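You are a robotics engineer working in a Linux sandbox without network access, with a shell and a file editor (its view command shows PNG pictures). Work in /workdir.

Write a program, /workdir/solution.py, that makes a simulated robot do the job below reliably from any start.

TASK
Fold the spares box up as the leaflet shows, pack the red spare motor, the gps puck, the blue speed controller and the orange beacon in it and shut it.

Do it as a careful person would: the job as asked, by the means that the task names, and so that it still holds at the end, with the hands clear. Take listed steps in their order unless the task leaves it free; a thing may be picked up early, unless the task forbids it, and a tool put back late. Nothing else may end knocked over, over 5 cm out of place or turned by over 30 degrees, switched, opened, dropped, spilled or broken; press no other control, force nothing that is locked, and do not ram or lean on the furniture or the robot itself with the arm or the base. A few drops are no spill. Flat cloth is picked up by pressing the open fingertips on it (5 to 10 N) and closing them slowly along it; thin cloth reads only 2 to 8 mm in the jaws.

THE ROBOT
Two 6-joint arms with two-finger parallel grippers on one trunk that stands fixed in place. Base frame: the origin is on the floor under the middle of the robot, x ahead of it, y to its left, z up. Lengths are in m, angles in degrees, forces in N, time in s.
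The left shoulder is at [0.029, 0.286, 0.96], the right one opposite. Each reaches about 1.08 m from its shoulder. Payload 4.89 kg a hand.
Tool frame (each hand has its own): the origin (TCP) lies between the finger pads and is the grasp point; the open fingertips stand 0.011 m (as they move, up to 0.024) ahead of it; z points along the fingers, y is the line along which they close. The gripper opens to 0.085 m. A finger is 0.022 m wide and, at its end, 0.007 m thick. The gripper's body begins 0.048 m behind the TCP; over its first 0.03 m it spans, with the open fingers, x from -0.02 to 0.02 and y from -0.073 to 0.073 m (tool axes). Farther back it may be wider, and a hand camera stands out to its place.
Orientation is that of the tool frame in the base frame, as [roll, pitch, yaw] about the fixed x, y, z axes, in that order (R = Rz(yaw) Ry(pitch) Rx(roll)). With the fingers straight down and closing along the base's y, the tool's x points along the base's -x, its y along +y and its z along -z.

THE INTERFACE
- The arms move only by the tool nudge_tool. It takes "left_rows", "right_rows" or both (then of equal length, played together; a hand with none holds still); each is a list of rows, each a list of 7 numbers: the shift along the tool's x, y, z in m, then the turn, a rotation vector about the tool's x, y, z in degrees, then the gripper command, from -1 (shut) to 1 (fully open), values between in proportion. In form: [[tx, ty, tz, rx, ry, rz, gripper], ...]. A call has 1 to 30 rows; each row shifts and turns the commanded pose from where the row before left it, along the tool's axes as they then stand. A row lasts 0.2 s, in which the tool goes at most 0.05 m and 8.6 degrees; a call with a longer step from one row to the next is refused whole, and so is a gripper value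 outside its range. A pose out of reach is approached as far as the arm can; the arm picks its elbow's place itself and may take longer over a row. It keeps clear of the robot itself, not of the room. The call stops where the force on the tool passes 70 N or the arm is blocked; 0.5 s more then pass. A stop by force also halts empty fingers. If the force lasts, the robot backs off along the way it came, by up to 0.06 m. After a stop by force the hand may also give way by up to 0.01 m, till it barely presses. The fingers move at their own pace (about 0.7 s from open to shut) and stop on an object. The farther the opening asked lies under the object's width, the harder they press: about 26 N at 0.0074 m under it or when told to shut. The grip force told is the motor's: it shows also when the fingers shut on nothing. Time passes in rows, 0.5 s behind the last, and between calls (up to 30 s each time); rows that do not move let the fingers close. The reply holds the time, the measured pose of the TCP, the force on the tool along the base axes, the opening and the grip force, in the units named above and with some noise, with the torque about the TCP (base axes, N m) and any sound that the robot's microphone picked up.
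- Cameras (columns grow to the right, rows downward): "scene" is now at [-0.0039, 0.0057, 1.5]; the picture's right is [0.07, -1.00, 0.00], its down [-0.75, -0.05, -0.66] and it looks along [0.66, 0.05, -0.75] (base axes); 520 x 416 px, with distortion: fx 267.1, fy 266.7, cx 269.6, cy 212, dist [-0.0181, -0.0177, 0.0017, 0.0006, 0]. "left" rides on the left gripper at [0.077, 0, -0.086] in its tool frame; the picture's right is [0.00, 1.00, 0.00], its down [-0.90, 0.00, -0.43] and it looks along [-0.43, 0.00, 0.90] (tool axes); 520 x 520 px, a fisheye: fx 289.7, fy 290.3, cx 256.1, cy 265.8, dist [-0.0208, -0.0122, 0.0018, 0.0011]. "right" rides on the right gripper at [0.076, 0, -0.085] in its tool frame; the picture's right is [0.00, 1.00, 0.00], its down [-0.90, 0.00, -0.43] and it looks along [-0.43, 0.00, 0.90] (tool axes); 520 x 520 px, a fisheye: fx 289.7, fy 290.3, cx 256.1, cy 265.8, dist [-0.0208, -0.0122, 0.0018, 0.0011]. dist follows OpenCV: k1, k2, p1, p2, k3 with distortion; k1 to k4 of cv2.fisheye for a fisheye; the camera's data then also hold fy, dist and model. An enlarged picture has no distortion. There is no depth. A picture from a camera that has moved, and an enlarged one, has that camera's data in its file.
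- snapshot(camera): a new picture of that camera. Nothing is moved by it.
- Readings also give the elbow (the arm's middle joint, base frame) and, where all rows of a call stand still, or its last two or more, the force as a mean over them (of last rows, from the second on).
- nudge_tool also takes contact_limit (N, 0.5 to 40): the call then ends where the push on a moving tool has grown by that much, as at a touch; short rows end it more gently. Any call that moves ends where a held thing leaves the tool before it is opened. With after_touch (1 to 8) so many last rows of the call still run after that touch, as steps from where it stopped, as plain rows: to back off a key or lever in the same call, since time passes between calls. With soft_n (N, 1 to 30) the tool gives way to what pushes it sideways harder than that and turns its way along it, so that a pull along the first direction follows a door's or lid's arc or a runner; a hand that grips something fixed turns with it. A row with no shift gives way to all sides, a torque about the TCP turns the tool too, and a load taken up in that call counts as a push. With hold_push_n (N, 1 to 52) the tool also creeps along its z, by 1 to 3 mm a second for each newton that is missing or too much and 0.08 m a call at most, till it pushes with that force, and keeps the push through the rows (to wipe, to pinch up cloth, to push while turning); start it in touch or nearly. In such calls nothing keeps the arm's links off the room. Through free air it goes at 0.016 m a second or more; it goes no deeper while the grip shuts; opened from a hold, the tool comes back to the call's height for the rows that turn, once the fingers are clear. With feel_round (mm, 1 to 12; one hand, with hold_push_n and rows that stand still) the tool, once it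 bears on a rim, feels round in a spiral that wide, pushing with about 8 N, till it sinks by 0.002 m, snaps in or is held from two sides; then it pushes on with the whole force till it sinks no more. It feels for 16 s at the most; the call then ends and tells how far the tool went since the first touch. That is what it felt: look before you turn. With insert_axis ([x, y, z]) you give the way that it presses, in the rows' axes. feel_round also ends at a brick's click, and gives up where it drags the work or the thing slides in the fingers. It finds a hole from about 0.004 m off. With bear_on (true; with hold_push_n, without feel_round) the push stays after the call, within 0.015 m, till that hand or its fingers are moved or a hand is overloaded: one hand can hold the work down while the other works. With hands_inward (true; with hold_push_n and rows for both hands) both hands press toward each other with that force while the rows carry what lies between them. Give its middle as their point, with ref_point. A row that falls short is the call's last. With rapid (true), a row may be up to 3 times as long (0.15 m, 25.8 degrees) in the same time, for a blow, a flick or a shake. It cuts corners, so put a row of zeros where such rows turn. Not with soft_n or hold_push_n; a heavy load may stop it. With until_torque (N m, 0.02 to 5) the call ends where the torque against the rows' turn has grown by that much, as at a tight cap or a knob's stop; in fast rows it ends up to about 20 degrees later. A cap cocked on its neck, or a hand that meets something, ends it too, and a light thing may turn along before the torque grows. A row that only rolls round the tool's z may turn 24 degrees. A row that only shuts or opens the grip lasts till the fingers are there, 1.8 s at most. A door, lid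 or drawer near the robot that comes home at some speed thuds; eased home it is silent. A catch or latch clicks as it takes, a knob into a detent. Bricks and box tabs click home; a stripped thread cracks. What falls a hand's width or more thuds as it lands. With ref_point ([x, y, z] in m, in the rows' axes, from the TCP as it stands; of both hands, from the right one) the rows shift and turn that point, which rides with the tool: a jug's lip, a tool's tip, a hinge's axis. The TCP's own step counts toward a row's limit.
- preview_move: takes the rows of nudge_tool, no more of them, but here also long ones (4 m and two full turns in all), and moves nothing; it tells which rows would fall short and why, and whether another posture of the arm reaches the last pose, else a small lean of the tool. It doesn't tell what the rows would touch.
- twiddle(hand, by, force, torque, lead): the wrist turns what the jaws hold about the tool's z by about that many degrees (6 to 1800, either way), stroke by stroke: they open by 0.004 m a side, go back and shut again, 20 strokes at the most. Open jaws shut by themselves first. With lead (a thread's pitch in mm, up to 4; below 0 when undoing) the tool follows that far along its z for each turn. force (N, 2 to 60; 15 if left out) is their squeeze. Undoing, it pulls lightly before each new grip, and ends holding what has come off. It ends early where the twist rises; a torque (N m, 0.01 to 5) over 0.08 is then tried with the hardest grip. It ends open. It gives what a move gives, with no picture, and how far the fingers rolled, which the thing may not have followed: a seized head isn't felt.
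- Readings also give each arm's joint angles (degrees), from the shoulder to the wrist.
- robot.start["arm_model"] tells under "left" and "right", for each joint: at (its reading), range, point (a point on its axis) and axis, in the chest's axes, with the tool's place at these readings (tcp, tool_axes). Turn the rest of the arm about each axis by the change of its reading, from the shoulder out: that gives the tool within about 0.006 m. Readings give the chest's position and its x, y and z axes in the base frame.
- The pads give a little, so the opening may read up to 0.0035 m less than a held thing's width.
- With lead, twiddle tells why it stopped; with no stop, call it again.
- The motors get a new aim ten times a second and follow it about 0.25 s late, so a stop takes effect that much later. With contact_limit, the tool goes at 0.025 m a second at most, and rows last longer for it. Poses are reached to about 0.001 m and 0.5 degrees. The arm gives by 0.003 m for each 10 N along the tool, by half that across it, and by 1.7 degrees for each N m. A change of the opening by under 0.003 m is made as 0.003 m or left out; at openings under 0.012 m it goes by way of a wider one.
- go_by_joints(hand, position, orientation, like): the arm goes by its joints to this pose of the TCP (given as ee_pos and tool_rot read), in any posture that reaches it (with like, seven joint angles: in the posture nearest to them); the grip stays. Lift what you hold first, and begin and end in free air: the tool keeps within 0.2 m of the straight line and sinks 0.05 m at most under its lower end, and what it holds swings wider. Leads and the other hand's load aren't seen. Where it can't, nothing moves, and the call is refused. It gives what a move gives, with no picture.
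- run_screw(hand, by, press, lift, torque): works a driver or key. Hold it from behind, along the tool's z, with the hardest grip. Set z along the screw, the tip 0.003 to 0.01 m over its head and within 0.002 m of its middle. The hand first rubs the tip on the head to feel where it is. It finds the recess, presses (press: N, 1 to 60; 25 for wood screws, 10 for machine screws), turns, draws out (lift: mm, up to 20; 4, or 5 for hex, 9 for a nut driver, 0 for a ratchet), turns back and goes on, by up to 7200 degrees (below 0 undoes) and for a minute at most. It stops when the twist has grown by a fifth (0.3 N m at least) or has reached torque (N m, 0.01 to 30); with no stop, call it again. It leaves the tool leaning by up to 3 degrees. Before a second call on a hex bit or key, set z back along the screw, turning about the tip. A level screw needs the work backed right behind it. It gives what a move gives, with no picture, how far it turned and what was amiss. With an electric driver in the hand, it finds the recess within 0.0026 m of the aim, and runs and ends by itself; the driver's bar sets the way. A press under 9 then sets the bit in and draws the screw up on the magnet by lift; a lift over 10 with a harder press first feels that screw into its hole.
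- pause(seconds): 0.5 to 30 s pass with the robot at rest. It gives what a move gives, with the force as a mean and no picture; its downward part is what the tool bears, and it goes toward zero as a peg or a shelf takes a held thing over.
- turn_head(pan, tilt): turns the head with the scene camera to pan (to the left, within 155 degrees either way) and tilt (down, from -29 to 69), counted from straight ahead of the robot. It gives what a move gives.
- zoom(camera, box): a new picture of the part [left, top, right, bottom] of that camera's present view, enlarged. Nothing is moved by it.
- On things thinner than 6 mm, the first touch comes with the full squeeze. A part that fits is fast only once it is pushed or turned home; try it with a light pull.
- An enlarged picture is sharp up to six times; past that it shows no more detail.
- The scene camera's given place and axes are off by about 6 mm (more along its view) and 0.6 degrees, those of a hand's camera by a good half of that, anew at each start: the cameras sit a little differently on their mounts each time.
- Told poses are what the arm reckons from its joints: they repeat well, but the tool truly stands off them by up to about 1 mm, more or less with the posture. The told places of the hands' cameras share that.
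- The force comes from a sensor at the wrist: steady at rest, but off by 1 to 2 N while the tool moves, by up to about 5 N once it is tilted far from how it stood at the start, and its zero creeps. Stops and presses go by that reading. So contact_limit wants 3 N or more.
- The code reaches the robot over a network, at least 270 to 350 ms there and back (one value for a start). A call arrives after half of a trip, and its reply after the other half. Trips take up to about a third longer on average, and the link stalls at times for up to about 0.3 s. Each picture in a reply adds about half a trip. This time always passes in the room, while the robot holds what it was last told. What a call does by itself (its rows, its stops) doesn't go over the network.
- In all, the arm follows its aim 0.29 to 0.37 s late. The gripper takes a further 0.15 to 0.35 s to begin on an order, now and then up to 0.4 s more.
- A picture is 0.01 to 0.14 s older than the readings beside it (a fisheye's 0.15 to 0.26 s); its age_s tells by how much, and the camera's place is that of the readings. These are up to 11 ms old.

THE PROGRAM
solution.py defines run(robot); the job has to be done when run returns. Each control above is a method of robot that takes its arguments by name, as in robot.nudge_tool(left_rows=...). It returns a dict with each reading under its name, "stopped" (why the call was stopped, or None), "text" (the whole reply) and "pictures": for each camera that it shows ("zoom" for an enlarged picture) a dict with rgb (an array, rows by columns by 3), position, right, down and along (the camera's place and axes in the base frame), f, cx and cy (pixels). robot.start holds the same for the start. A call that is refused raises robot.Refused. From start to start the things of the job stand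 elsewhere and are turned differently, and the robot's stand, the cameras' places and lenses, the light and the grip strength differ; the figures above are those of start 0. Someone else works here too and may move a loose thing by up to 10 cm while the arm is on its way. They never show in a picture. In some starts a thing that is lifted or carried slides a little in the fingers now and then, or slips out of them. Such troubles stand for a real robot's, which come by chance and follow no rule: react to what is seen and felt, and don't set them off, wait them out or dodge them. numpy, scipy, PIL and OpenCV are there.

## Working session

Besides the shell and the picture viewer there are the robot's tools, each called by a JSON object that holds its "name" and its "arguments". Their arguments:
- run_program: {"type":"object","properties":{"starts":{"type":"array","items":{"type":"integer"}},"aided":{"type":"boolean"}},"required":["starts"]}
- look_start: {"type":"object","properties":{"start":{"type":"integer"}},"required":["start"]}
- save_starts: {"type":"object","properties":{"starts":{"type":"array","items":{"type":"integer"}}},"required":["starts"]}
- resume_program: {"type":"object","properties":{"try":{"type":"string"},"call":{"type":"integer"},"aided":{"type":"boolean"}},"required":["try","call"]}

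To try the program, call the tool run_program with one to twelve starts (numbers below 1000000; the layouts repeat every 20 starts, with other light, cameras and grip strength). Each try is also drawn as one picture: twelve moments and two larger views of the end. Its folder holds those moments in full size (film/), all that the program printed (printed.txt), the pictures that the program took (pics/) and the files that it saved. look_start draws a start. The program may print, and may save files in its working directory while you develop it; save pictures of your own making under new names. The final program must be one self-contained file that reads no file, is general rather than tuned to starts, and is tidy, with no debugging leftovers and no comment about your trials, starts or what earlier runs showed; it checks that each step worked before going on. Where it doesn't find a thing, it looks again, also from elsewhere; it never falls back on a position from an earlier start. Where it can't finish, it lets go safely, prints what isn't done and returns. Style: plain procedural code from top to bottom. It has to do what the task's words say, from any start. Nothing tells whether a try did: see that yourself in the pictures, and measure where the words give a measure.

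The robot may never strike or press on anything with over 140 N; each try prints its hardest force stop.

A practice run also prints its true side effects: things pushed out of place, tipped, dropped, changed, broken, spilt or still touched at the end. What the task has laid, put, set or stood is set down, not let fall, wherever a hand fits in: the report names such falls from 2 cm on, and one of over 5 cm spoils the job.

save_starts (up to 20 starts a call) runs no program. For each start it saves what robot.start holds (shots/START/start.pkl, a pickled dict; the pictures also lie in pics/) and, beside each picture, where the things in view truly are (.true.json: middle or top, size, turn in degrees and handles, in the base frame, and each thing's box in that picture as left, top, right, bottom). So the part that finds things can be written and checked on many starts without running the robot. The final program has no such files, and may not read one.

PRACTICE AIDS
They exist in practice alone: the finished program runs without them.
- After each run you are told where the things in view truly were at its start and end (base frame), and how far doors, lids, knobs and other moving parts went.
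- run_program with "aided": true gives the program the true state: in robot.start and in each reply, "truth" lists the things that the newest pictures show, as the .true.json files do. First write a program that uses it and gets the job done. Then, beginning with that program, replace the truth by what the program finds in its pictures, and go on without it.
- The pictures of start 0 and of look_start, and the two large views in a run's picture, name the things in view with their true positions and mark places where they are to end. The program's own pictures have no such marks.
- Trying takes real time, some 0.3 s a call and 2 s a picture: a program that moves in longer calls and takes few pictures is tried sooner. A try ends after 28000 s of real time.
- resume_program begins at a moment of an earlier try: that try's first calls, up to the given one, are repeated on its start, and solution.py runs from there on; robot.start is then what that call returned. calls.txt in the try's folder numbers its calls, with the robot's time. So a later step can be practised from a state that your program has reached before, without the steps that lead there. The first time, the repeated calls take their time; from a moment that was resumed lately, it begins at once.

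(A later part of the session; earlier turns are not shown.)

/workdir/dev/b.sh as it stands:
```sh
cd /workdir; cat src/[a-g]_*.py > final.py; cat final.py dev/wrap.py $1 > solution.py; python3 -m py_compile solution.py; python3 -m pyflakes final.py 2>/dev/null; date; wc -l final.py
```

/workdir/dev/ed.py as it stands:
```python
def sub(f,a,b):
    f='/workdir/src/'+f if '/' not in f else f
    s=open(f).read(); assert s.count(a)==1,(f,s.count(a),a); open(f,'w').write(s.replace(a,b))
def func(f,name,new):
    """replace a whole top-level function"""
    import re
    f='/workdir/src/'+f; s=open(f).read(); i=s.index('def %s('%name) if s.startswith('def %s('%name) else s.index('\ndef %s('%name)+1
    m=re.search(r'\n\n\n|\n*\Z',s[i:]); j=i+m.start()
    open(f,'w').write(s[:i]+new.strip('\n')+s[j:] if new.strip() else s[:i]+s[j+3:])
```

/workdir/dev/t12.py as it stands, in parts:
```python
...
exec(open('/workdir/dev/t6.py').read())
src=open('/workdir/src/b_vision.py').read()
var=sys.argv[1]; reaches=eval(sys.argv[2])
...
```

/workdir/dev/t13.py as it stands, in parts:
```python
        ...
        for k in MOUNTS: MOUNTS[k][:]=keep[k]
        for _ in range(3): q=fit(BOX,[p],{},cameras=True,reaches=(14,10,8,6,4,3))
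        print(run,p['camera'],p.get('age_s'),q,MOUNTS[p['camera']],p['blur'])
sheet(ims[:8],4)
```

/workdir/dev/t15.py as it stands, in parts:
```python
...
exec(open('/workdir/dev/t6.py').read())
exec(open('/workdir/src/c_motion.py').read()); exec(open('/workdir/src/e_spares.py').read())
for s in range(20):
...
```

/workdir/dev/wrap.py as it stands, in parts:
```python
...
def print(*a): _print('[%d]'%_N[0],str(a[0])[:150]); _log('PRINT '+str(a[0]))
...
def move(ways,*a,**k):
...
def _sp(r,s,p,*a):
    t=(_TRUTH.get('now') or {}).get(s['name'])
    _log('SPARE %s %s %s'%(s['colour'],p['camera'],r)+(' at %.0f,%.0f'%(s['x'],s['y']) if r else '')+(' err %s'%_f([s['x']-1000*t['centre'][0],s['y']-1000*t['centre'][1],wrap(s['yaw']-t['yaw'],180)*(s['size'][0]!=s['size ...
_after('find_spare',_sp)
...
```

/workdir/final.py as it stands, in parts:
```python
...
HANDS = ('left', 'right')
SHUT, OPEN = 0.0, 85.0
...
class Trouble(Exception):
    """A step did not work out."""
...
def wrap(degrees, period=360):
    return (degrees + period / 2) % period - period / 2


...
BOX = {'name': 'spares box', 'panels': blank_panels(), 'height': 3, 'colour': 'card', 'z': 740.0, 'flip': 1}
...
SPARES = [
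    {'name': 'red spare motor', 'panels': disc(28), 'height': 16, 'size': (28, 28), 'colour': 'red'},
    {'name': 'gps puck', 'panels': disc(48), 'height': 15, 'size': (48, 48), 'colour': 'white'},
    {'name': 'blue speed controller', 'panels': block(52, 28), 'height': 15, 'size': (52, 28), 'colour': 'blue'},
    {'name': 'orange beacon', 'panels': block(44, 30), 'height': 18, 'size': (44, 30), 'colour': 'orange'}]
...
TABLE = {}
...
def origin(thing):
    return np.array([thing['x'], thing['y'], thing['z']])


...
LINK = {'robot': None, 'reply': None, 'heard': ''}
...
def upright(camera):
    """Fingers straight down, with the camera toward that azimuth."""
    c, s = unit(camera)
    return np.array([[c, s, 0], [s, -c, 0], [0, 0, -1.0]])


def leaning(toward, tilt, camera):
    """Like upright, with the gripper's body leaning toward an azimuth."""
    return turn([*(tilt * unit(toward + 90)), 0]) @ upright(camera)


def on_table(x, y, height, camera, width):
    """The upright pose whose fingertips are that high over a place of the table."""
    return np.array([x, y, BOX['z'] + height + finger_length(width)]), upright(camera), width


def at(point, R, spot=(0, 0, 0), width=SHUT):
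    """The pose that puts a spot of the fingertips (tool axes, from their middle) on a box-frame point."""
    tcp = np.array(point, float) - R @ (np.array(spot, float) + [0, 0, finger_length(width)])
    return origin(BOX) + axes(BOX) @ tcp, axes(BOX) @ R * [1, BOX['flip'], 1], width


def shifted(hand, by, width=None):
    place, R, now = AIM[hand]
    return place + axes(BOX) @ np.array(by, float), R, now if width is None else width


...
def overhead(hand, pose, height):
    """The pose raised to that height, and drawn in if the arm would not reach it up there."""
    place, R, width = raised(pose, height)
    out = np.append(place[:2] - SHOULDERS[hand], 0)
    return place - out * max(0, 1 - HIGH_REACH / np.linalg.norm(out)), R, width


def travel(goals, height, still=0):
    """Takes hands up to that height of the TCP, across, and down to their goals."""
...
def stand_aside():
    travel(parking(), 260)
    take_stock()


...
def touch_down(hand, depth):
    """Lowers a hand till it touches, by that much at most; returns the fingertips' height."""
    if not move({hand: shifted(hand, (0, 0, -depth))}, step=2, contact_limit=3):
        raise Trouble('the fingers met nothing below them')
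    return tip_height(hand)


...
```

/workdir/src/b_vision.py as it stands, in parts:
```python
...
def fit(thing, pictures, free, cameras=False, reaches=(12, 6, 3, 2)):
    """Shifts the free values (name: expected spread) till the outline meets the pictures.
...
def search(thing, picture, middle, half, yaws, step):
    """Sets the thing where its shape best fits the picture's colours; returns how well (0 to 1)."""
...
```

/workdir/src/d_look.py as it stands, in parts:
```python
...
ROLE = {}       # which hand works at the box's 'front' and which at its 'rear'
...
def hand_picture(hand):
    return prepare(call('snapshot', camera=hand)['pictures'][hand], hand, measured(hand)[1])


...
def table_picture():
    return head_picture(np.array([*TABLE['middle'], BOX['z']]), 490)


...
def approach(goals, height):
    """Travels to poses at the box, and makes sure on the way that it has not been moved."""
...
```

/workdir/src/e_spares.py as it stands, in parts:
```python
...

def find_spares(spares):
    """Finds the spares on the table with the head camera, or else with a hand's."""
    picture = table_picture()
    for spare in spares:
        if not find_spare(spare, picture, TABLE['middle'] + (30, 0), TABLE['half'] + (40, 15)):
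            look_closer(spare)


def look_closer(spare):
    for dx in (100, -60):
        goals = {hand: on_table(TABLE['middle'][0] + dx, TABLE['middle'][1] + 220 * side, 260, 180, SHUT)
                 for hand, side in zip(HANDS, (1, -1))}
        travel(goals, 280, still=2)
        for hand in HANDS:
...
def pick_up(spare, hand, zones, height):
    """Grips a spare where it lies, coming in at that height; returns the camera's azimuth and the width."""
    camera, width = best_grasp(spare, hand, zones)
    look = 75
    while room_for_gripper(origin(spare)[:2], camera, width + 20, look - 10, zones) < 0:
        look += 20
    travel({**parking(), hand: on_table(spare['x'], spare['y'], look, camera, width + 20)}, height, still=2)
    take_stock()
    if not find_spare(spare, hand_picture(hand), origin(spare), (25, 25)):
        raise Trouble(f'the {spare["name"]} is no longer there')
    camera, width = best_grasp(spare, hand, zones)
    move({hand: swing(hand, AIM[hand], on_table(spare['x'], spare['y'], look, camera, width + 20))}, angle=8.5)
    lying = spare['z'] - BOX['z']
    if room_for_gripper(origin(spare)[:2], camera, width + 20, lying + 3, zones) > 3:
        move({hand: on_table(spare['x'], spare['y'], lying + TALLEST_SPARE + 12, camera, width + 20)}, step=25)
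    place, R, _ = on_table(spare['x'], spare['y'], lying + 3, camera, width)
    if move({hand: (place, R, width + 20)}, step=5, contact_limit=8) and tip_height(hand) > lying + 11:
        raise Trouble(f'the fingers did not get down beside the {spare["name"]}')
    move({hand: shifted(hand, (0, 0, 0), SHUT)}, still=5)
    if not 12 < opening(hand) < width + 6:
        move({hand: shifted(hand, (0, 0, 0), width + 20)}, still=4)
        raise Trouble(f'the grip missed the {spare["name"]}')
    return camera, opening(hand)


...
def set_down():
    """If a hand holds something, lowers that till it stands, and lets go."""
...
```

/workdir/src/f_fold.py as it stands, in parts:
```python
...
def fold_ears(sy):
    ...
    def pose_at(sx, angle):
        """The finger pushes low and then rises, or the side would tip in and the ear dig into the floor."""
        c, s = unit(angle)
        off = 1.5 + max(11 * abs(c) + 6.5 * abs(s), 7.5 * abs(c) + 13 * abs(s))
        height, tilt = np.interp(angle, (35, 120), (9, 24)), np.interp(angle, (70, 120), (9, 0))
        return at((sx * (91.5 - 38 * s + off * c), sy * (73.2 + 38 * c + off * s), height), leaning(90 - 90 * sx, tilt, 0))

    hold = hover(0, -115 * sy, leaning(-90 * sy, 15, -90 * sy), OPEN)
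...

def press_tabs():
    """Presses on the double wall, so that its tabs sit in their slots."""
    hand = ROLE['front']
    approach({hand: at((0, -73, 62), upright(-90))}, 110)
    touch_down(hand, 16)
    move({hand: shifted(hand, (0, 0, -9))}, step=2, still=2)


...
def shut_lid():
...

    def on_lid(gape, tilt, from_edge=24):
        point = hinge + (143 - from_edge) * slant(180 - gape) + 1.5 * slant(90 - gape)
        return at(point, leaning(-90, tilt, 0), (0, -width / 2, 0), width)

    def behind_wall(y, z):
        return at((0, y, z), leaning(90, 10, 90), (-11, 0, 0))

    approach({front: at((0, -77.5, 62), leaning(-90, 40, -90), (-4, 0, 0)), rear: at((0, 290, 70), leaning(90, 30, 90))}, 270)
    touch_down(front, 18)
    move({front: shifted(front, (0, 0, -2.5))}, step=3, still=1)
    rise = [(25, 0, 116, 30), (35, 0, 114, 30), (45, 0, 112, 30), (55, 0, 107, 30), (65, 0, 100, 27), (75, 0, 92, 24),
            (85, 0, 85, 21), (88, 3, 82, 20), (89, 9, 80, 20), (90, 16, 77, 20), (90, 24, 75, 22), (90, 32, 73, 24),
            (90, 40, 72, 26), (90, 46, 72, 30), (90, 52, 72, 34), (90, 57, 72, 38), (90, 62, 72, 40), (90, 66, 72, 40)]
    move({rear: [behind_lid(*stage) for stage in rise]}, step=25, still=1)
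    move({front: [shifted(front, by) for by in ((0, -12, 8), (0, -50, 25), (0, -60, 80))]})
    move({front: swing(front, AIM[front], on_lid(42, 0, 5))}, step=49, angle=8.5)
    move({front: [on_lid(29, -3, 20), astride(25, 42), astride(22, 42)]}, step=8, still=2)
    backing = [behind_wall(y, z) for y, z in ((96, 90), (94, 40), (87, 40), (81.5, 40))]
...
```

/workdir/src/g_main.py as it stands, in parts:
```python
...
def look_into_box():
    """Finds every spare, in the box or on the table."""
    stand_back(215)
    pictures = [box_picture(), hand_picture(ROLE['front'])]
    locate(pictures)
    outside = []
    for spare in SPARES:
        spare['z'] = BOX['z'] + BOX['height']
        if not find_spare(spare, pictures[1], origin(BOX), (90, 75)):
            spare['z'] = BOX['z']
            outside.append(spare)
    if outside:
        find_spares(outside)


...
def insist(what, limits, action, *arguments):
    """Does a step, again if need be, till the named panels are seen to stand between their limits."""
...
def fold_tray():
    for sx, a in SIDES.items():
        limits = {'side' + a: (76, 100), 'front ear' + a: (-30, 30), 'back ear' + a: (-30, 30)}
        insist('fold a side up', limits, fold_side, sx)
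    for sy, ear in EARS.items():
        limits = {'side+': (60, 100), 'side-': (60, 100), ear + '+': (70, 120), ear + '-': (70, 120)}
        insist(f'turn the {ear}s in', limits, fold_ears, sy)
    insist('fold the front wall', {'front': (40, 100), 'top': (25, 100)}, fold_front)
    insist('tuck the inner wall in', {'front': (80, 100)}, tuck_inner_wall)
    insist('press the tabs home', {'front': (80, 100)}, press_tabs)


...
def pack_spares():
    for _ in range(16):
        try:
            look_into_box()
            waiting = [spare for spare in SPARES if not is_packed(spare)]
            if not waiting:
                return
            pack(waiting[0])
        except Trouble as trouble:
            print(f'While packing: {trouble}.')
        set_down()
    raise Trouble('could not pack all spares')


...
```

View /workdir/pics/m.png

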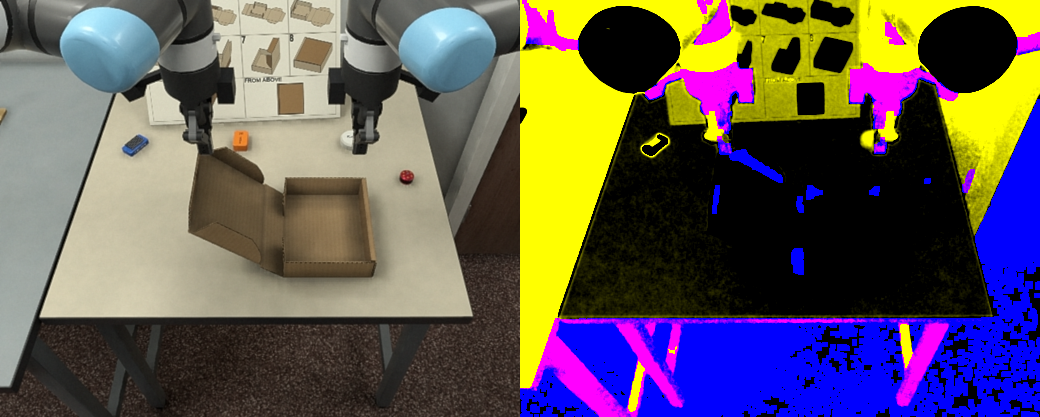

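```bash
cd /workdir; for r in runs/04[0-3]_start*; do echo "$r: $(grep -h 'heard' $r/log.txt | cut -c1-90 | tr '\n' ';')"; done; cat dev/ed.py; awk 'length>120{print FILENAME": "FNR}' src/*.py
```

```text
runs/040_start0: 
runs/040_start19: [155 329] heard: click, click in move:460<move:1266;
runs/040_start2: [148 312] heard: click, click in move:460<move:1266;
runs/041_start0: [169 369] heard: click, click in move:469<move:1322;
runs/041_start1: [157 329] heard: click, click in move:469<move:1322;
runs/041_start10: 
runs/041_start11: 
runs/041_start12: [187 382] heard: click, click in move:469<move:1322;
runs/041_start13: 
runs/041_start3: [179 379] heard: click, click in move:469<move:1322;
runs/041_start4: [156 332] heard: click, click in move:469<move:1322;
runs/041_start5: [139 294] heard: click, click in move:469<move:1322;
runs/041_start7: [159 330] heard: click, click in move:469<move:1322;
runs/041_start8: 
runs/041_start9: [194 398] heard: click, click in move:469<move:1322;
runs/042_start0: 
runs/042_start10: 
runs/042_start11: 
runs/042_start13: 
runs/042_start14: 
runs/042_start15: 
runs/042_start16: [207 441] heard: click, click in move:472<move:1368;
runs/042_start17: 
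runs/042_start18: [285 604] heard: click, click in move:472<move:1368;
runs/042_start8: 
runs/043_start11: [172 372] heard: click, click in move:472<move:1378;
runs/043_start17: [171 363] heard: click, click in move:472<move:1378;
runs/043_start8: [194 410] heard: click, click in move:472<move:1378;
def sub(f,a,b):
    f='/workdir/src/'+f if '/' not in f else f
    s=open(f).read(); assert s.count(a)==1,(f,s.count(a),a); open(f,'w').write(s.replace(a,b))
def func(f,name,new):
    """replace a whole top-level function"""
    import re
    f='/workdir/src/'+f; s=open(f).read(); i=s.index('def %s('%name) if s.startswith('def %s('%name) else s.index('\ndef %s('%name)+1
    m=re.search(r'\n\n\n|\n*\Z',s[i:]); j=i+m.start()
    open(f,'w').write(s[:i]+new.strip('\n')+s[j:] if new.strip() else s[:i]+s[j+3:])
src/f_fold.py: 66
src/f_fold.py: 213
```

```bash
cd /workdir; grep -h "press_tabs" runs/043_start*/log.txt | cut -c1-150; cat > /tmp/e1.py <<'E'
import sys; sys.path.insert(0,'dev')
from ed import *
func('b_vision.py','find_spare','''
def find_spare(spare, pictures, middle, half):
    """Looks for a spare in that region of the table, in the picture that shows it best; True if it is there."""
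    is_round = spare['size'][0] == spare['size'][1]
    guesses = [dict(spare, x=middle[0], y=middle[1], yaw=0.0) for _ in pictures]
    scores = [search(guess, picture, middle, half, [0] if is_round else range(0, 180, 10), 2)
              for guess, picture in zip(guesses, pictures)]
    best = int(np.argmax(scores))
    if scores[best] < 0.4:
        return False
    fit(guesses[best], [pictures[best]], {'x': 5, 'y': 5, **({} if is_round else {'yaw': 6})}, reaches=(6, 4, 3))
    spare.update(guesses[best])
    return True
''')
func('e_spares.py','find_spares','''
def find_spares(spares):
    """Finds the spares on the table with the head camera; where that fails or has misled, with the hands'."""
    region = TABLE['middle'] + (30, 0), TABLE['half'] + (40, 15)
    stand_aside()
    pictures = [table_picture()]
    unseen = [spare for spare in spares if spare.pop('missed', False) or not find_spare(spare, pictures, *region)]
    if unseen:
        pictures = look_closer()
    for spare in unseen:
        if not find_spare(spare, pictures, *region):
            raise Trouble(f'the {spare["name"]} is not to be seen')
''')
func('e_spares.py','look_closer','''
def look_closer():
    """Pictures of the far and the near half of the table from both hands."""
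    pictures = []
    for x in TABLE['near'] + np.array([360, 160]):
        travel({hand: overhead(hand, on_table(x, TABLE['middle'][1] + 200 * side, 240, 180, SHUT), 260)
                for hand, side in zip(HANDS, (1, -1))}, 260, still=2)
        pictures += [hand_picture(hand) for hand in HANDS]
    return pictures
''')
sub('e_spares.py','''    if not find_spare(spare, hand_picture(hand), origin(spare), (25, 25)):
        raise Trouble(f'the {spare["name"]} is no longer there')
''','''    if not find_spare(spare, [hand_picture(hand)], origin(spare), (25, 25)):
        spare['missed'] = True
        raise Trouble(f'the {spare["name"]} is not where it was seen')
''')
sub('e_spares.py','''        set_down()
        stand_aside()
        find_spares(SPARES)''','''        set_down()
        find_spares(SPARES)''')
sub('g_main.py',"find_spare(spare, pictures[1], origin(BOX), (90, 75))","find_spare(spare, pictures[1:], origin(BOX), (90, 75))")
func('f_fold.py','press_tabs','''
def tabs_are_home():
    return LINK['heard'].count('click') >= 2


def press_tabs():
    """Presses on the double wall, in its middle and then over each tab, till both tabs have clicked."""
    hand = ROLE['front']
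    for x in (0, 50, -50):
        approach({hand: at((x, -73, 62), upright(-90))}, 110)
        touch_down(hand, 16)
        move({hand: shifted(hand, (0, 0, -9))}, step=2, still=2)
        if tabs_are_home():
            return
''')
sub('g_main.py','''    insist('tuck the inner wall in', {'front': (80, 100)}, tuck_inner_wall)
    insist('press the tabs home', {'front': (80, 100)}, press_tabs)
''','''    for _ in range(3):
        insist('tuck the inner wall in', {'front': (80, 100)}, tuck_inner_wall)
        insist('press the tabs home', {'front': (80, 100)}, press_tabs)
        if tabs_are_home():
            return
    print('The front wall stands, but its tabs were not heard to click home.')
''')
sub('f_fold.py','''        return at((sx * (91.5 - 38 * s + off * c), sy * (73.2 + 38 * c + off * s), height), leaning(90 - 90 * sx, tilt, 0))
''','''        point = sx * (91.5 - 38 * s + off * c), sy * (73.2 + 38 * c + off * s), height
        return at(point, leaning(90 - 90 * sx, tilt, 0))
''')
sub('f_fold.py','''    approach({front: at((0, -77.5, 62), leaning(-90, 40, -90), (-4, 0, 0)), rear: at((0, 290, 70), leaning(90, 30, 90))}, 270)
''','''    approach({front: at((0, -77.5, 62), leaning(-90, 40, -90), (-4, 0, 0)),
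              rear: at((0, 290, 70), leaning(90, 30, 90))}, 270)
''')
sub('dev/wrap.py',"(s['colour'],p['camera'],r)","(s['colour'],p[0]['camera']+str(len(p)),r)")
E
python3 /tmp/e1.py; sh dev/b.sh; cat dev/mock.py | head -60
```

```text
[171 370] approach:672<press_tabs:1094 |l -0.3,-73.3,62.2 e -0.3,-0.3,0.2 F -0.9,-0.3,0.0 w0
[172 372] touch_down:566<press_tabs:1095 |l -0.2,-73.0,52.8 e -0.2,0.0,0.0 F -0.6,-0.0,0.7 w0 True
[173 374] press_tabs:1096<insist:1262 |l -0.2,-72.7,51.6 e -0.1,0.3,7.8 F 4.4,-0.4,18.9 w0
[170 360] approach:672<press_tabs:1094 |l -0.3,-72.7,61.9 e -0.3,0.3,-0.1 F -0.7,-0.6,0.7 w0
[171 363] touch_down:566<press_tabs:1095 |l -0.7,-72.6,53.2 e -0.7,0.4,0.0 F -0.4,-0.1,0.7 w0 True
[172 365] press_tabs:1096<insist:1262 |l -0.8,-72.4,51.8 e -0.7,0.6,7.6 F 4.0,-0.3,19.5 w0
[193 408] approach:672<press_tabs:1094 |r 0.2,-72.4,61.5 e 0.2,0.5,-0.5 F 0.1,-0.1,-0.2 w0
[194 410] touch_down:566<press_tabs:1095 |r 0.6,-72.7,53.1 e 0.6,0.2,0.0 F 0.4,-0.0,0.3 w0 True
[195 413] press_tabs:1096<insist:1262 |r 0.7,-71.7,51.7 e 0.7,1.2,7.6 F 5.1,-0.8,18.3 w0
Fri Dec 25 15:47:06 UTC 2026
1363 final.py
import pickle,sys,os
os.chdir('/tmp')
exec(open('/workdir/final.py').read())
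class R:
    Refused=KeyError
    def __init__(s):
        s.start=pickle.load(open('/workdir/shots/2/start.pkl','rb')); s.r=dict(s.start); s.t=0; s.n=0
        s.P={h:[np.array(s.r[h+'_ee_pos'],float),Rotation.from_euler('xyz',s.r[h+'_tool_rot'],degrees=True).as_matrix()] for h in HANDS}
    def nudge_tool(s,**k):
        r=dict(s.r,stopped=None,text=''); s.n+=1
        for h in HANDS:
            rows_=k.get(h+'_rows') or []
            if 'contact_limit' in k and k['contact_limit']<8 and rows_: rows_=rows_[:max(1,len(rows_)*2//3)]; r['stopped']='as was asked'
            assert len(rows_)<=30
            for w in rows_:
                assert np.linalg.norm(w[:3])<=0.05 and np.linalg.norm(w[3:6])<=8.6 and -1<=w[6]<=1,w
                s.P[h][0]=s.P[h][0]+s.P[h][1]@w[:3]; s.P[h][1]=s.P[h][1]@turn(w[3:6]); r[h+'_gripper_width']=(w[6]+1)*0.0425 if w[6]>-1 else s.held*(s.P[h][0][2]<0.775 or s.r[h+'_gripper_width']==s.held)
            r[h+'_ee_pos']=s.P[h][0]; r[h+'_tool_rot']=Rotation.from_matrix(s.P[h][1]).as_euler('xyz',degrees=True)
            assert s.P[h][0][2]>0.72,s.P[h][0]
        s.t+=0.9+0.2*max(len(k.get(h+'_rows') or []) for h in HANDS); s.r=r; return r
    held=0
    def pause(s,seconds): s.t+=seconds; return dict(s.r,stopped=None)
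for flip in (1,-1):
    rb=R(); LINK.update(robot=rb,reply=rb.start); AIM.update({h:(*measured(h),OPEN) for h in HANDS})
    BOX.update({n:0. for n in BOX['panels']}); BOX.update(x=520.,y=65.*flip+20,yaw=90+90.*flip+10,flip=flip); ROLE.update(front=HANDS[flip<0],rear=HANDS[flip>0])
    TABLE.update(near=360,right=-350,left=350,middle=np.array([580,0.]),half=np.array([220,350]))
    for sp,p in zip(SPARES,((660,-229),(754,-94),(755,121),(639,310))): sp.update(x=p[0],y=p[1],z=740.,yaw=20.)
    locate=lambda p:None; box_picture=table_picture=lambda:None; hand_picture=lambda h:None; push_until=lambda *a:1.5; search=lambda *a:None; find_spare=lambda *a:True
    def T(n,f,*a):
        t=rb.t
        try: f(*a)
        except Trouble as e: print('T',e)
        stand_back(185); print(n,round(rb.t-t),end='; ')
    g=work_place(); print(g['x'],g['y'],[s['name'] for s in in_the_way(g)])
    T('feel',feel_table); BOX['z']=740.; [sp.update(z=740.) for sp in SPARES]
    rb.held=0.028; T('aside',lambda:(put_aside(SPARES[0],g),set_down())); rb.held=0
    T('slide',slide_box,g)
    T('side',fold_side,1); T('side',fold_side,-1); T('ears',fold_ears,-1); T('ears',fold_ears,1); T('front',fold_front); T('tabs',press_tabs); T('back',fold_back); T('wing',fold_wing,-1); T('wing',fold_wing,1); T('flap',fold_lid_flap); T('lower',lower_tray)
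    for sp in SPARES: rb.held=sp['size'][1]/1000; T('pack',lambda:(pack(sp),print(np.round(local(BOX,AIM[[h for h in HANDS if AIM[h][0][2]<800][0]][0])),end=''),set_down()))
    rb.held=0; T('shut',shut_lid); stand_aside(); print(rb.t,rb.n)
```

```bash
cd /workdir; cat > dev/x_closer.py <<'E'
_pack_spares=pack_spares
def pack_spares():
    for s in SPARES: s['missed']=True
    _pack_spares()
E
python3 dev/mock.py 2>&1 | tail -3 | cut -c1-300; sh dev/b.sh dev/x_closer.py
```

```text
feel 16; aside 22; slide 12; side 36; side 36; ears 41; ears 41; front 38; tabs 26; back 30; wing 37; wing 37; flap 34; lower 20; [38. 35.]pack 28; [-28.  29.]pack 26; [ 38. -25.]pack 26; [-28. -29.]pack 26; shut 53; 588.9999999999998 206
518 -65 []
feel 15; aside 22; slide 12; side 36; side 36; ears 41; ears 41; front 38; tabs 26; back 30; wing 37; wing 37; flap 34; lower 20; [38. 35.]pack 26; [-28.  29.]pack 25; [ 38. -25.]pack 28; [-28. -29.]pack 30; shut 53; 589.8999999999999 207
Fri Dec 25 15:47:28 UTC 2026
1363 final.py
```

{"name": "run_program", "arguments": {"starts": [20,21,22,23,24,25,26,27,29,30,32,33], "aided": true}}

```text
start 20: the program ran to its end; ended at 829 s after 377 calls; force stops 0; side effects: none; picture: runs/044_start20/film.png
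truly, at the start (base frame, m): spares box middle [0.698, -0.055, 0.741], turned 5.0 degrees; red spare motor middle [0.729, -0.283, 0.751], turned 52.0 degrees; spares box inside top [0.698, -0.053, 0.743], turned 5.0 degrees; gps puck middle [0.532, -0.303, 0.749], turned 104.0 degrees; blue speed controller middle [0.825, 0.25, 0.748], turned 11.0 degrees; orange beacon middle [0.528, 0.295, 0.749], turned 56.0 degrees; spares box lid flap middle [0.675, 0.233, 0.741], turned to 0.0 degrees (shut 90.0, open 0.0); spares box lid middle [0.683, 0.142, 0.741], turned to 0.0 degrees (shut 90.0, open 0.0); spares box left lid wing middle [0.577, 0.136, 0.741], turned to 0.0 degrees (shut 90.0, open 0.0); spares box left front ear middle [0.591, -0.166, 0.741], turned to -0.0 degrees (shut 90.0, open 0.0); spares box inner wall middle [0.711, -0.211, 0.741], turned to 0.0 degrees (shut 90.0, open 0.0); spares box right lid wing middle [0.788, 0.153, 0.741], turned to 0.0 degrees (shut 90.0, open 0.0); spares box wall top middle [0.709, -0.184, 0.741], turned to -0.0 degrees (shut 90.0, open 0.0); spares box front wall middle [0.706, -0.156, 0.741], turned to -0.0 degrees (shut 90.0, open 0.0); spares box left side middle [0.583, -0.064, 0.741], turned to 0.0 degrees (shut 90.0, open 0.0); spares box back wall middle [0.69, 0.046, 0.741], turned to -0.0 degrees (shut 90.0, open 0.0)
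truly, at the end (base frame, m): spares box middle [0.574, -0.059, 0.741], turned 0.0 degrees; spares box wall top middle [0.574, -0.133, 0.791], turned to 87.4 degrees (shut 90.0, open 0.0); spares box front wall middle [0.574, -0.136, 0.766], turned to 89.4 degrees (shut 90.0, open 0.0); spares box inner wall middle [0.574, -0.129, 0.767], turned to 91.8 degrees (shut 90.0, open 0.0); spares box lid flap middle [0.574, -0.125, 0.769], turned to 86.6 degrees (shut 90.0, open 0.0); orange push-on propeller middle [0.607, 0.675, 0.761], turned 0.0 degrees; spares box left side middle [0.483, -0.059, 0.766], turned to 89.7 degrees (shut 90.0, open 0.0); spares box left lid wing middle [0.491, -0.055, 0.771], turned to 99.6 degrees (shut 90.0, open 0.0); green push-on propeller middle [0.657, 0.675, 0.761], turned 0.0 degrees; spares box lid middle [0.574, -0.052, 0.79], turned to 93.0 degrees (shut 90.0, open 0.0)
truly, parts that move: spares box lid flap turns from 90 (shut) to 0 (open) degrees: 0 at the start, 0 to 96.7 on the way, 86.6 at the end; spares box lid turns from 90 (shut) to 0 (open) degrees: 0 at the start, -0.1 to 93 on the way, 93 at the end; spares box left lid wing turns from 90 (shut) to 0 (open) degrees: 0 at the start, 0 to 168.6 on the way, 99.6 at the end; spares box left front ear turns from 90 (shut) to 0 (open) degrees: -0 at the start, -27.9 to 149.6 on the way, 89.6 at the end; spares box inner wall turns from 90 (shut) to 0 (open) degrees: 0 at the start, 0 to 108.3 on the way, 91.8 at the end; spares box right lid wing turns from 90 (shut) to 0 (open) degrees: 0 at the start, 0 to 170.7 on the way, 100.8 at the end; spares box wall top turns from 90 (shut) to 0 (open) degrees: -0 at the start, -0 to 98.8 on the way, 87.4 at the end; spares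 box front wall turns from 90 (shut) to 0 (open) degrees: -0 at the start, -0.2 to 90.8 on the way, 89.4 at the end
[289] While packing: the orange beacon is not to be seen.
end t 828.9

start 21: the program ran to its end; ended at 881 s after 429 calls; force stops 0; side effects: none; picture: runs/044_start21/film.png
truly, at the start (base frame, m): spares box middle [0.585, 0.008, 0.741], turned 31.0 degrees; red spare motor middle [0.59, -0.287, 0.751], turned -37.0 degrees; spares box inside top [0.584, 0.01, 0.743], turned 31.0 degrees; gps puck middle [0.797, -0.193, 0.749], turned 148.0 degrees; blue speed controller middle [0.829, 0.245, 0.748], turned -18.0 degrees; orange beacon middle [0.745, 0.293, 0.749], turned -22.0 degrees; spares box right lid wing middle [0.574, 0.234, 0.741], turned to 0.0 degrees (shut 90.0, open 0.0); spares box right back ear middle [0.634, 0.154, 0.741], turned to 0.0 degrees (shut 90.0, open 0.0); spares box lid middle [0.485, 0.178, 0.741], turned to -0.0 degrees (shut 90.0, open 0.0); spares box lid flap middle [0.438, 0.257, 0.741], turned to 0.0 degrees (shut 90.0, open 0.0); spares box back wall middle [0.533, 0.095, 0.741], turned to -0.0 degrees (shut 90.0, open 0.0); spares box left front ear middle [0.537, -0.139, 0.741], turned to -0.0 degrees (shut 90.0, open 0.0); spares box right side middle [0.685, 0.067, 0.741], turned to 0.0 degrees (shut 90.0, open 0.0); spares box left side middle [0.485, -0.051, 0.741], turned to 0.0 degrees (shut 90.0, open 0.0); spares box inner wall middle [0.664, -0.127, 0.741], turned to -0.0 degrees (shut 90.0, open 0.0); spares box wall top middle [0.65, -0.103, 0.741], turned to -0.0 degrees (shut 90.0, open 0.0)
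truly, at the end (base frame, m): spares box middle [0.574, -0.054, 0.741], turned 1.0 degrees; red spare motor middle [0.536, -0.02, 0.754], turned 38.0 degrees; spares box inside top [0.574, -0.052, 0.743], turned 1.0 degrees; gps puck middle [0.601, -0.025, 0.752], turned -137.0 degrees; blue speed controller middle [0.536, -0.082, 0.751], turned -90.0 degrees; orange beacon middle [0.745, 0.293, 0.749], turned -22.0 degrees; spares box lid flap middle [0.571, 0.161, 0.891], turned to 56.7 degrees (shut 90.0, open 0.0); spares box left lid wing middle [0.489, 0.101, 0.838], turned to 100.9 degrees (shut 90.0, open 0.0); spares box lid middle [0.572, 0.112, 0.823], turned to 0.4 degrees (shut 90.0, open 0.0); spares box left front ear middle [0.512, -0.128, 0.766], turned to 89.6 degrees (shut 90.0, open 0.0); spares box wall top middle [0.575, -0.128, 0.791], turned to 87.8 degrees (shut 90.0, open 0.0); spares box front wall middle [0.575, -0.131, 0.766], turned to 89.4 degrees (shut 90.0, open 0.0); spares box inner wall middle [0.575, -0.124, 0.767], turned to 91.3 degrees (shut 90.0, open 0.0); spares box right lid wing middle [0.656, 0.103, 0.838], turned to 100.3 degrees (shut 90.0, open 0.0); orange push-on propeller middle [0.607, 0.675, 0.761], turned 0.0 degrees; spares box left side middle [0.482, -0.055, 0.766], turned to 89.9 degrees (shut 90.0, open 0.0)
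truly, parts that move: spares box right lid wing turns from 90 (shut) to 0 (open) degrees: 0 at the start, 0 to 168.2 on the way, 100.3 at the end; spares box right back ear turns from 90 (shut) to 0 (open) degrees: 0 at the start, -26.9 to 149.4 on the way, 86.7 at the end; spares box lid turns from 90 (shut) to 0 (open) degrees: -0 at the start, -0.1 to 0.8 on the way, 0.4 at the end; spares box lid flap turns from 90 (shut) to 0 (open) degrees: 0 at the start, 0 to 97.7 on the way, 56.7 at the end; spares box back wall turns from 90 (shut) to 0 (open) degrees: -0 at the start, -0.7 to 88.9 on the way, 42 at the end; spares box left front ear turns from 90 (shut) to 0 (open) degrees: -0 at the start, -29.1 to 149.9 on the way, 89.6 at the end; spares box right side turns from 90 (shut) to 0 (open) degrees: 0 at the start, 0 to 145.9 on the way, 89.8 at the end; spares box left side turns from 90 (shut) to 0 (open) degrees: 0 at the start, 0 to 147 on the way, 89.9 at the end
[274] While packing: the orange beacon is not to be seen.
[327] While packing: the orange beacon is not where it was seen.
[338] While packing: the orange beacon is not to be seen.
[345] While packing: the orange beacon is not where it was seen.
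[356] While packing: the orange beacon is not to be seen.
[363] While packing: the orange beacon is not where it was seen.
[374] While packing: the orange beacon is not to be seen.
[381] While packing: the orange beacon is not where it was seen.
[392] While packing: the orange beacon is not to be seen.
[399] While packing: the orange beacon is not where it was seen.
[410] While packing: the orange beacon is not to be seen.
[417] While packing: the orange beacon is not where it was seen.
[428] While packing: the orange beacon is not to be seen.
[428] Stopped: could not pack all spares. Not done: pack the spares, shut the box.
end t 880.7

start 22: the program ran to its end; ended at 724 s after 342 calls; force stops 0; side effects: none; picture: runs/044_start22/film.png
truly, at the start (base frame, m): spares box middle [0.529, 0.071, 0.741], turned -176.0 degrees; red spare motor middle [0.662, -0.229, 0.751], turned 39.0 degrees; spares box inside top [0.529, 0.069, 0.743], turned -176.0 degrees; gps puck middle [0.754, -0.094, 0.749], turned -155.0 degrees; blue speed controller middle [0.755, 0.121, 0.748], turned 7.0 degrees; orange beacon middle [0.639, 0.31, 0.749], turned -103.0 degrees; spares box lid flap middle [0.548, -0.217, 0.741], turned to 0.0 degrees (shut 90.0, open 0.0); spares box left lid wing middle [0.647, -0.122, 0.741], turned to 0.0 degrees (shut 90.0, open 0.0); spares box lid middle [0.542, -0.126, 0.741], turned to 0.0 degrees (shut 90.0, open 0.0); spares box inner wall middle [0.519, 0.227, 0.741], turned to 0.0 degrees (shut 90.0, open 0.0); spares box right lid wing middle [0.436, -0.136, 0.741], turned to 0.0 degrees (shut 90.0, open 0.0); spares box wall top middle [0.521, 0.2, 0.741], turned to -0.0 degrees (shut 90.0, open 0.0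); spares box left front ear middle [0.638, 0.18, 0.741], turned to -0.0 degrees (shut 90.0, open 0.0); spares box front wall middle [0.523, 0.172, 0.741], turned to -0.0 degrees (shut 90.0, open 0.0); spares box left back ear middle [0.651, -0.022, 0.741], turned to 0.0 degrees (shut 90.0, open 0.0); spares box back wall middle [0.536, -0.03, 0.741], turned to -0.0 degrees (shut 90.0, open 0.0)
truly, at the end (base frame, m): spares box middle [0.522, 0.066, 0.741], turned -180.0 degrees; spares box inside top [0.522, 0.064, 0.743], turned -180.0 degrees; spares box wall top middle [0.522, 0.139, 0.791], turned to 87.9 degrees (shut 90.0, open 0.0); spares box front wall middle [0.522, 0.142, 0.766], turned to 89.4 degrees (shut 90.0, open 0.0); spares box inner wall middle [0.522, 0.135, 0.767], turned to 91.3 degrees (shut 90.0, open 0.0); spares box lid flap middle [0.522, 0.131, 0.769], turned to 86.6 degrees (shut 90.0, open 0.0); spares box lid middle [0.522, 0.058, 0.79], turned to 93.1 degrees (shut 90.0, open 0.0); spares box right side middle [0.431, 0.065, 0.766], turned to 89.5 degrees (shut 90.0, open 0.0); spares box right lid wing middle [0.439, 0.061, 0.771], turned to 100.5 degrees (shut 90.0, open 0.0); orange push-on propeller middle [0.557, 0.725, 0.761], turned 0.0 degrees; green push-on propeller middle [0.607, 0.725, 0.761], turned 0.0 degrees; spares box left side middle [0.614, 0.066, 0.766], turned to 89.6 degrees (shut 90.0, open 0.0)
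truly, parts that move: spares box lid flap turns from 90 (shut) to 0 (open) degrees: 0 at the start, 0 to 98.5 on the way, 86.6 at the end; spares box left lid wing turns from 90 (shut) to 0 (open) degrees: 0 at the start, 0 to 169.9 on the way, 100.5 at the end; spares box lid turns from 90 (shut) to 0 (open) degrees: 0 at the start, -0.1 to 93.1 on the way, 93.1 at the end; spares box inner wall turns from 90 (shut) to 0 (open) degrees: 0 at the start, 0 to 107.8 on the way, 91.3 at the end; spares box right lid wing turns from 90 (shut) to 0 (open) degrees: 0 at the start, 0 to 170 on the way, 100.5 at the end; spares box wall top turns from 90 (shut) to 0 (open) degrees: -0 at the start, -0 to 99 on the way, 87.9 at the end; spares box left front ear turns from 90 (shut) to 0 (open) degrees: -0 at the start, -27.9 to 148.8 on the way, 89.6 at the end; spares box front wall turns from 90 (shut) to 0 (open) degrees: -0 at the start, -0.2 to 90.7 on the way, 89.4 at the end
end t 723.5

start 23: the program ran to its end; ended at 793 s after 360 calls; force stops 0; side effects: none; picture: runs/044_start23/film.png
truly, at the start (base frame, m): spares box middle [0.553, 0.031, 0.741], turned -164.0 degrees; red spare motor middle [0.81, -0.299, 0.751], turned -40.0 degrees; spares box inside top [0.554, 0.029, 0.743], turned -164.0 degrees; gps puck middle [0.742, -0.266, 0.749], turned 166.0 degrees; blue speed controller middle [0.525, 0.279, 0.748], turned 13.0 degrees; orange beacon middle [0.698, 0.242, 0.749], turned -92.0 degrees; spares box lid flap middle [0.632, -0.247, 0.741], turned to 0.0 degrees (shut 90.0, open 0.0); spares box lid middle [0.607, -0.159, 0.741], turned to 0.0 degrees (shut 90.0, open 0.0); spares box left front ear middle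 [0.637, 0.161, 0.741], turned to -0.0 degrees (shut 90.0, open 0.0); spares box right lid wing middle [0.506, -0.191, 0.741], turned to 0.0 degrees (shut 90.0, open 0.0); spares box left lid wing middle [0.709, -0.133, 0.741], turned to 0.0 degrees (shut 90.0, open 0.0); spares box back wall middle [0.581, -0.067, 0.741], turned to -0.0 degrees (shut 90.0, open 0.0); spares box inner wall middle [0.511, 0.182, 0.741], turned to -0.0 degrees (shut 90.0, open 0.0); spares box wall top middle [0.519, 0.155, 0.741], turned to -0.0 degrees (shut 90.0, open 0.0); spares box front wall middle [0.526, 0.128, 0.741], turned to -0.0 degrees (shut 90.0, open 0.0); spares box right back ear middle [0.469, -0.097, 0.741], turned to 0.0 degrees (shut 90.0, open 0.0)
truly, at the end (base frame, m): spares box inside top [0.574, 0.041, 0.743], turned -180.0 degrees; spares box wall top middle [0.574, 0.116, 0.791], turned to 87.7 degrees (shut 90.0, open 0.0); spares box front wall middle [0.574, 0.119, 0.766], turned to 89.4 degrees (shut 90.0, open 0.0); spares box inner wall middle [0.574, 0.112, 0.767], turned to 91.4 degrees (shut 90.0, open 0.0); spares box lid flap middle [0.574, 0.108, 0.768], turned to 86.3 degrees (shut 90.0, open 0.0); orange push-on propeller middle [0.607, 0.675, 0.761], turned 0.0 degrees; green push-on propeller middle [0.657, 0.675, 0.761], turned 0.0 degrees; spares box right side middle [0.483, 0.042, 0.766], turned to 89.4 degrees (shut 90.0, open 0.0); spares box right lid wing middle [0.491, 0.038, 0.771], turned to 100.7 degrees (shut 90.0, open 0.0); spares box lid middle [0.574, 0.035, 0.789], turned to 93.4 degrees (shut 90.0, open 0.0)
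truly, parts that move: spares box lid flap turns from 90 (shut) to 0 (open) degrees: 0 at the start, 0 to 97 on the way, 86.3 at the end; spares box lid turns from 90 (shut) to 0 (open) degrees: 0 at the start, -0.1 to 93.4 on the way, 93.4 at the end; spares box left front ear turns from 90 (shut) to 0 (open) degrees: -0 at the start, -26.3 to 148.2 on the way, 89.6 at the end; spares box right lid wing turns from 90 (shut) to 0 (open) degrees: 0 at the start, 0 to 170.2 on the way, 100.7 at the end; spares box left lid wing turns from 90 (shut) to 0 (open) degrees: 0 at the start, 0 to 171.1 on the way, 101 at the end; spares box back wall turns from 90 (shut) to 0 (open) degrees: -0 at the start, -0.6 to 90.5 on the way, 87.5 at the end; spares box inner wall turns from 90 (shut) to 0 (open) degrees: -0 at the start, -0 to 108.5 on the way, 91.4 at the end; spares box wall top turns from 90 (shut) to 0 (open) degrees: -0 at the start, -0 to 98.9 on the way, 87.7 at the end
end t 793.3

start 24: the program ran to its end; ended at 803 s after 366 calls; force stops 0; side effects: none; picture: runs/044_start24/film.png
truly, at the start (base frame, m): spares box middle [0.529, 0.025, 0.741], turned 154.0 degrees; red spare motor middle [0.584, -0.314, 0.751], turned 10.0 degrees; spares box inside top [0.528, 0.024, 0.743], turned 154.0 degrees; gps puck middle [0.725, -0.21, 0.749], turned -36.0 degrees; blue speed controller middle [0.5, 0.308, 0.748], turned -68.0 degrees; orange beacon middle [0.652, 0.247, 0.749], turned 10.0 degrees; spares box inner wall middle [0.597, 0.166, 0.741], turned to -0.0 degrees (shut 90.0, open 0.0); spares box right front ear middle [0.469, 0.168, 0.741], turned to -0.0 degrees (shut 90.0, open 0.0); spares box wall top middle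 [0.585, 0.142, 0.741], turned to -0.0 degrees (shut 90.0, open 0.0); spares box front wall middle [0.573, 0.117, 0.741], turned to -0.0 degrees (shut 90.0, open 0.0); spares box left lid wing middle [0.536, -0.201, 0.741], turned to 0.0 degrees (shut 90.0, open 0.0); spares box right side middle [0.424, 0.076, 0.741], turned to 0.0 degrees (shut 90.0, open 0.0); spares box left front ear middle [0.678, 0.067, 0.741], turned to -0.0 degrees (shut 90.0, open 0.0); box leaflet middle [0.898, -0.114, 0.873], turned -90.0 degrees; spares box left back ear middle [0.589, -0.116, 0.741], turned to 0.0 degrees (shut 90.0, open 0.0); spares box left side middle [0.633, -0.025, 0.741], turned to 0.0 degrees (shut 90.0, open 0.0)
truly, at the end (base frame, m): spares box middle [0.519, 0.055, 0.741], turned 179.0 degrees; orange push-on propeller middle [0.557, 0.625, 0.761], turned 0.0 degrees; spares box wall top middle [0.519, 0.129, 0.791], turned to 88.1 degrees (shut 90.0, open 0.0); spares box front wall middle [0.519, 0.132, 0.766], turned to 89.4 degrees (shut 90.0, open 0.0); green push-on propeller middle [0.607, 0.625, 0.761], turned 0.0 degrees; spares box inner wall middle [0.519, 0.125, 0.767], turned to 91.1 degrees (shut 90.0, open 0.0); spares box lid flap middle [0.519, 0.12, 0.77], turned to 86.8 degrees (shut 90.0, open 0.0); green push-on propeller middle [0.657, 0.625, 0.761], turned 0.0 degrees; spares box lid middle [0.519, 0.048, 0.79], turned to 92.8 degrees (shut 90.0, open 0.0); spares box right side middle [0.427, 0.056, 0.766], turned to 89.3 degrees (shut 90.0, open 0.0); spares box right lid wing middle [0.435, 0.052, 0.772], turned to 99.1 degrees (shut 90.0, open 0.0); propeller board middle [0.697, 0.625, 0.754], turned -90.0 degrees; gold thumb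 nut middle [0.762, 0.565, 0.759], turned 90.0 degrees; spares box left side middle [0.61, 0.054, 0.766], turned to 89.3 degrees (shut 90.0, open 0.0)
truly, parts that move: spares box inner wall turns from 90 (shut) to 0 (open) degrees: -0 at the start, -0 to 108.6 on the way, 91.1 at the end; spares box right front ear turns from 90 (shut) to 0 (open) degrees: -0 at the start, -27.9 to 150.1 on the way, 89.6 at the end; spares box wall top turns from 90 (shut) to 0 (open) degrees: -0 at the start, -0 to 98.9 on the way, 88.1 at the end; spares box front wall turns from 90 (shut) to 0 (open) degrees: -0 at the start, -0.2 to 90.9 on the way, 89.4 at the end; spares box left lid wing turns from 90 (shut) to 0 (open) degrees: 0 at the start, 0 to 169.5 on the way, 100 at the end; spares box right side turns from 90 (shut) to 0 (open) degrees: 0 at the start, 0 to 146.6 on the way, 89.3 at the end; spares box left front ear turns from 90 (shut) to 0 (open) degrees: -0 at the start, -26.7 to 150.7 on the way, 89.6 at the end; spares box left back ear turns from 90 (shut) to 0 (open) degrees: 0 at the start, -26.7 to 147.8 on the way, 89.4 at the end
[324] While packing: the grip missed the orange beacon.
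end t 802.7

start 25: the program ran to its end; ended at 777 s after 345 calls; force stops 0; side effects: none; picture: runs/044_start25/film.png
truly, at the start (base frame, m): spares box middle [0.529, 0.059, 0.741], turned -175.0 degrees; red spare motor middle [0.683, -0.253, 0.751], turned 150.0 degrees; spares box inside top [0.529, 0.057, 0.743], turned -175.0 degrees; gps puck middle [0.581, -0.299, 0.749], turned 162.0 degrees; blue speed controller middle [0.661, 0.3, 0.748], turned 162.0 degrees; orange beacon middle [0.711, 0.162, 0.749], turned 106.0 degrees; gps mast middle [0.777, 0.617, 0.79], turned 90.0 degrees; gold thumb nut middle [0.712, 0.615, 0.759], turned 90.0 degrees; spares box lid flap middle [0.556, -0.229, 0.741], turned to 0.0 degrees (shut 90.0, open 0.0); spares box left front ear middle [0.635, 0.172, 0.741], turned to -0.0 degrees (shut 90.0, open 0.0); spares box inner wall middle [0.514, 0.215, 0.741], turned to -0.0 degrees (shut 90.0, open 0.0); spares box lid middle [0.548, -0.138, 0.741], turned to 0.0 degrees (shut 90.0, open 0.0); gold thumb nut middle [0.712, 0.673, 0.759], turned 90.0 degrees; box leaflet middle [0.861, 0.118, 0.873], turned -93.0 degrees; spares box right lid wing middle [0.443, -0.151, 0.741], turned to 0.0 degrees (shut 90.0, open 0.0); orange push-on propeller middle [0.657, 0.675, 0.761], turned 0.0 degrees
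truly, at the end (base frame, m): spares box middle [0.512, 0.062, 0.741], turned -180.0 degrees; spares box wall top middle [0.511, 0.135, 0.791], turned to 88.1 degrees (shut 90.0, open 0.0); spares box front wall middle [0.511, 0.138, 0.766], turned to 89.4 degrees (shut 90.0, open 0.0); spares box inner wall middle [0.511, 0.131, 0.767], turned to 91.0 degrees (shut 90.0, open 0.0); spares box lid flap middle [0.511, 0.127, 0.769], turned to 86.6 degrees (shut 90.0, open 0.0); orange push-on propeller middle [0.507, 0.675, 0.761], turned 0.0 degrees; green push-on propeller middle [0.557, 0.675, 0.761], turned 0.0 degrees; green push-on propeller middle [0.607, 0.675, 0.761], turned 0.0 degrees; spares box lid middle [0.512, 0.055, 0.79], turned to 93.0 degrees (shut 90.0, open 0.0); spares box right lid wing middle [0.428, 0.057, 0.771], turned to 100.8 degrees (shut 90.0, open 0.0); spares box right side middle [0.42, 0.061, 0.766], turned to 89.6 degrees (shut 90.0, open 0.0); orange push-on propeller middle [0.657, 0.675, 0.761], turned 0.0 degrees; propeller board middle [0.647, 0.675, 0.754], turned -90.0 degrees; gps mast middle [0.777, 0.617, 0.79], turned 90.0 degrees; spares box left lid wing middle [0.595, 0.058, 0.771], turned to 100.5 degrees (shut 90.0, open 0.0); spares box left side middle [0.604, 0.062, 0.766], turned to 89.3 degrees (shut 90.0, open 0.0)
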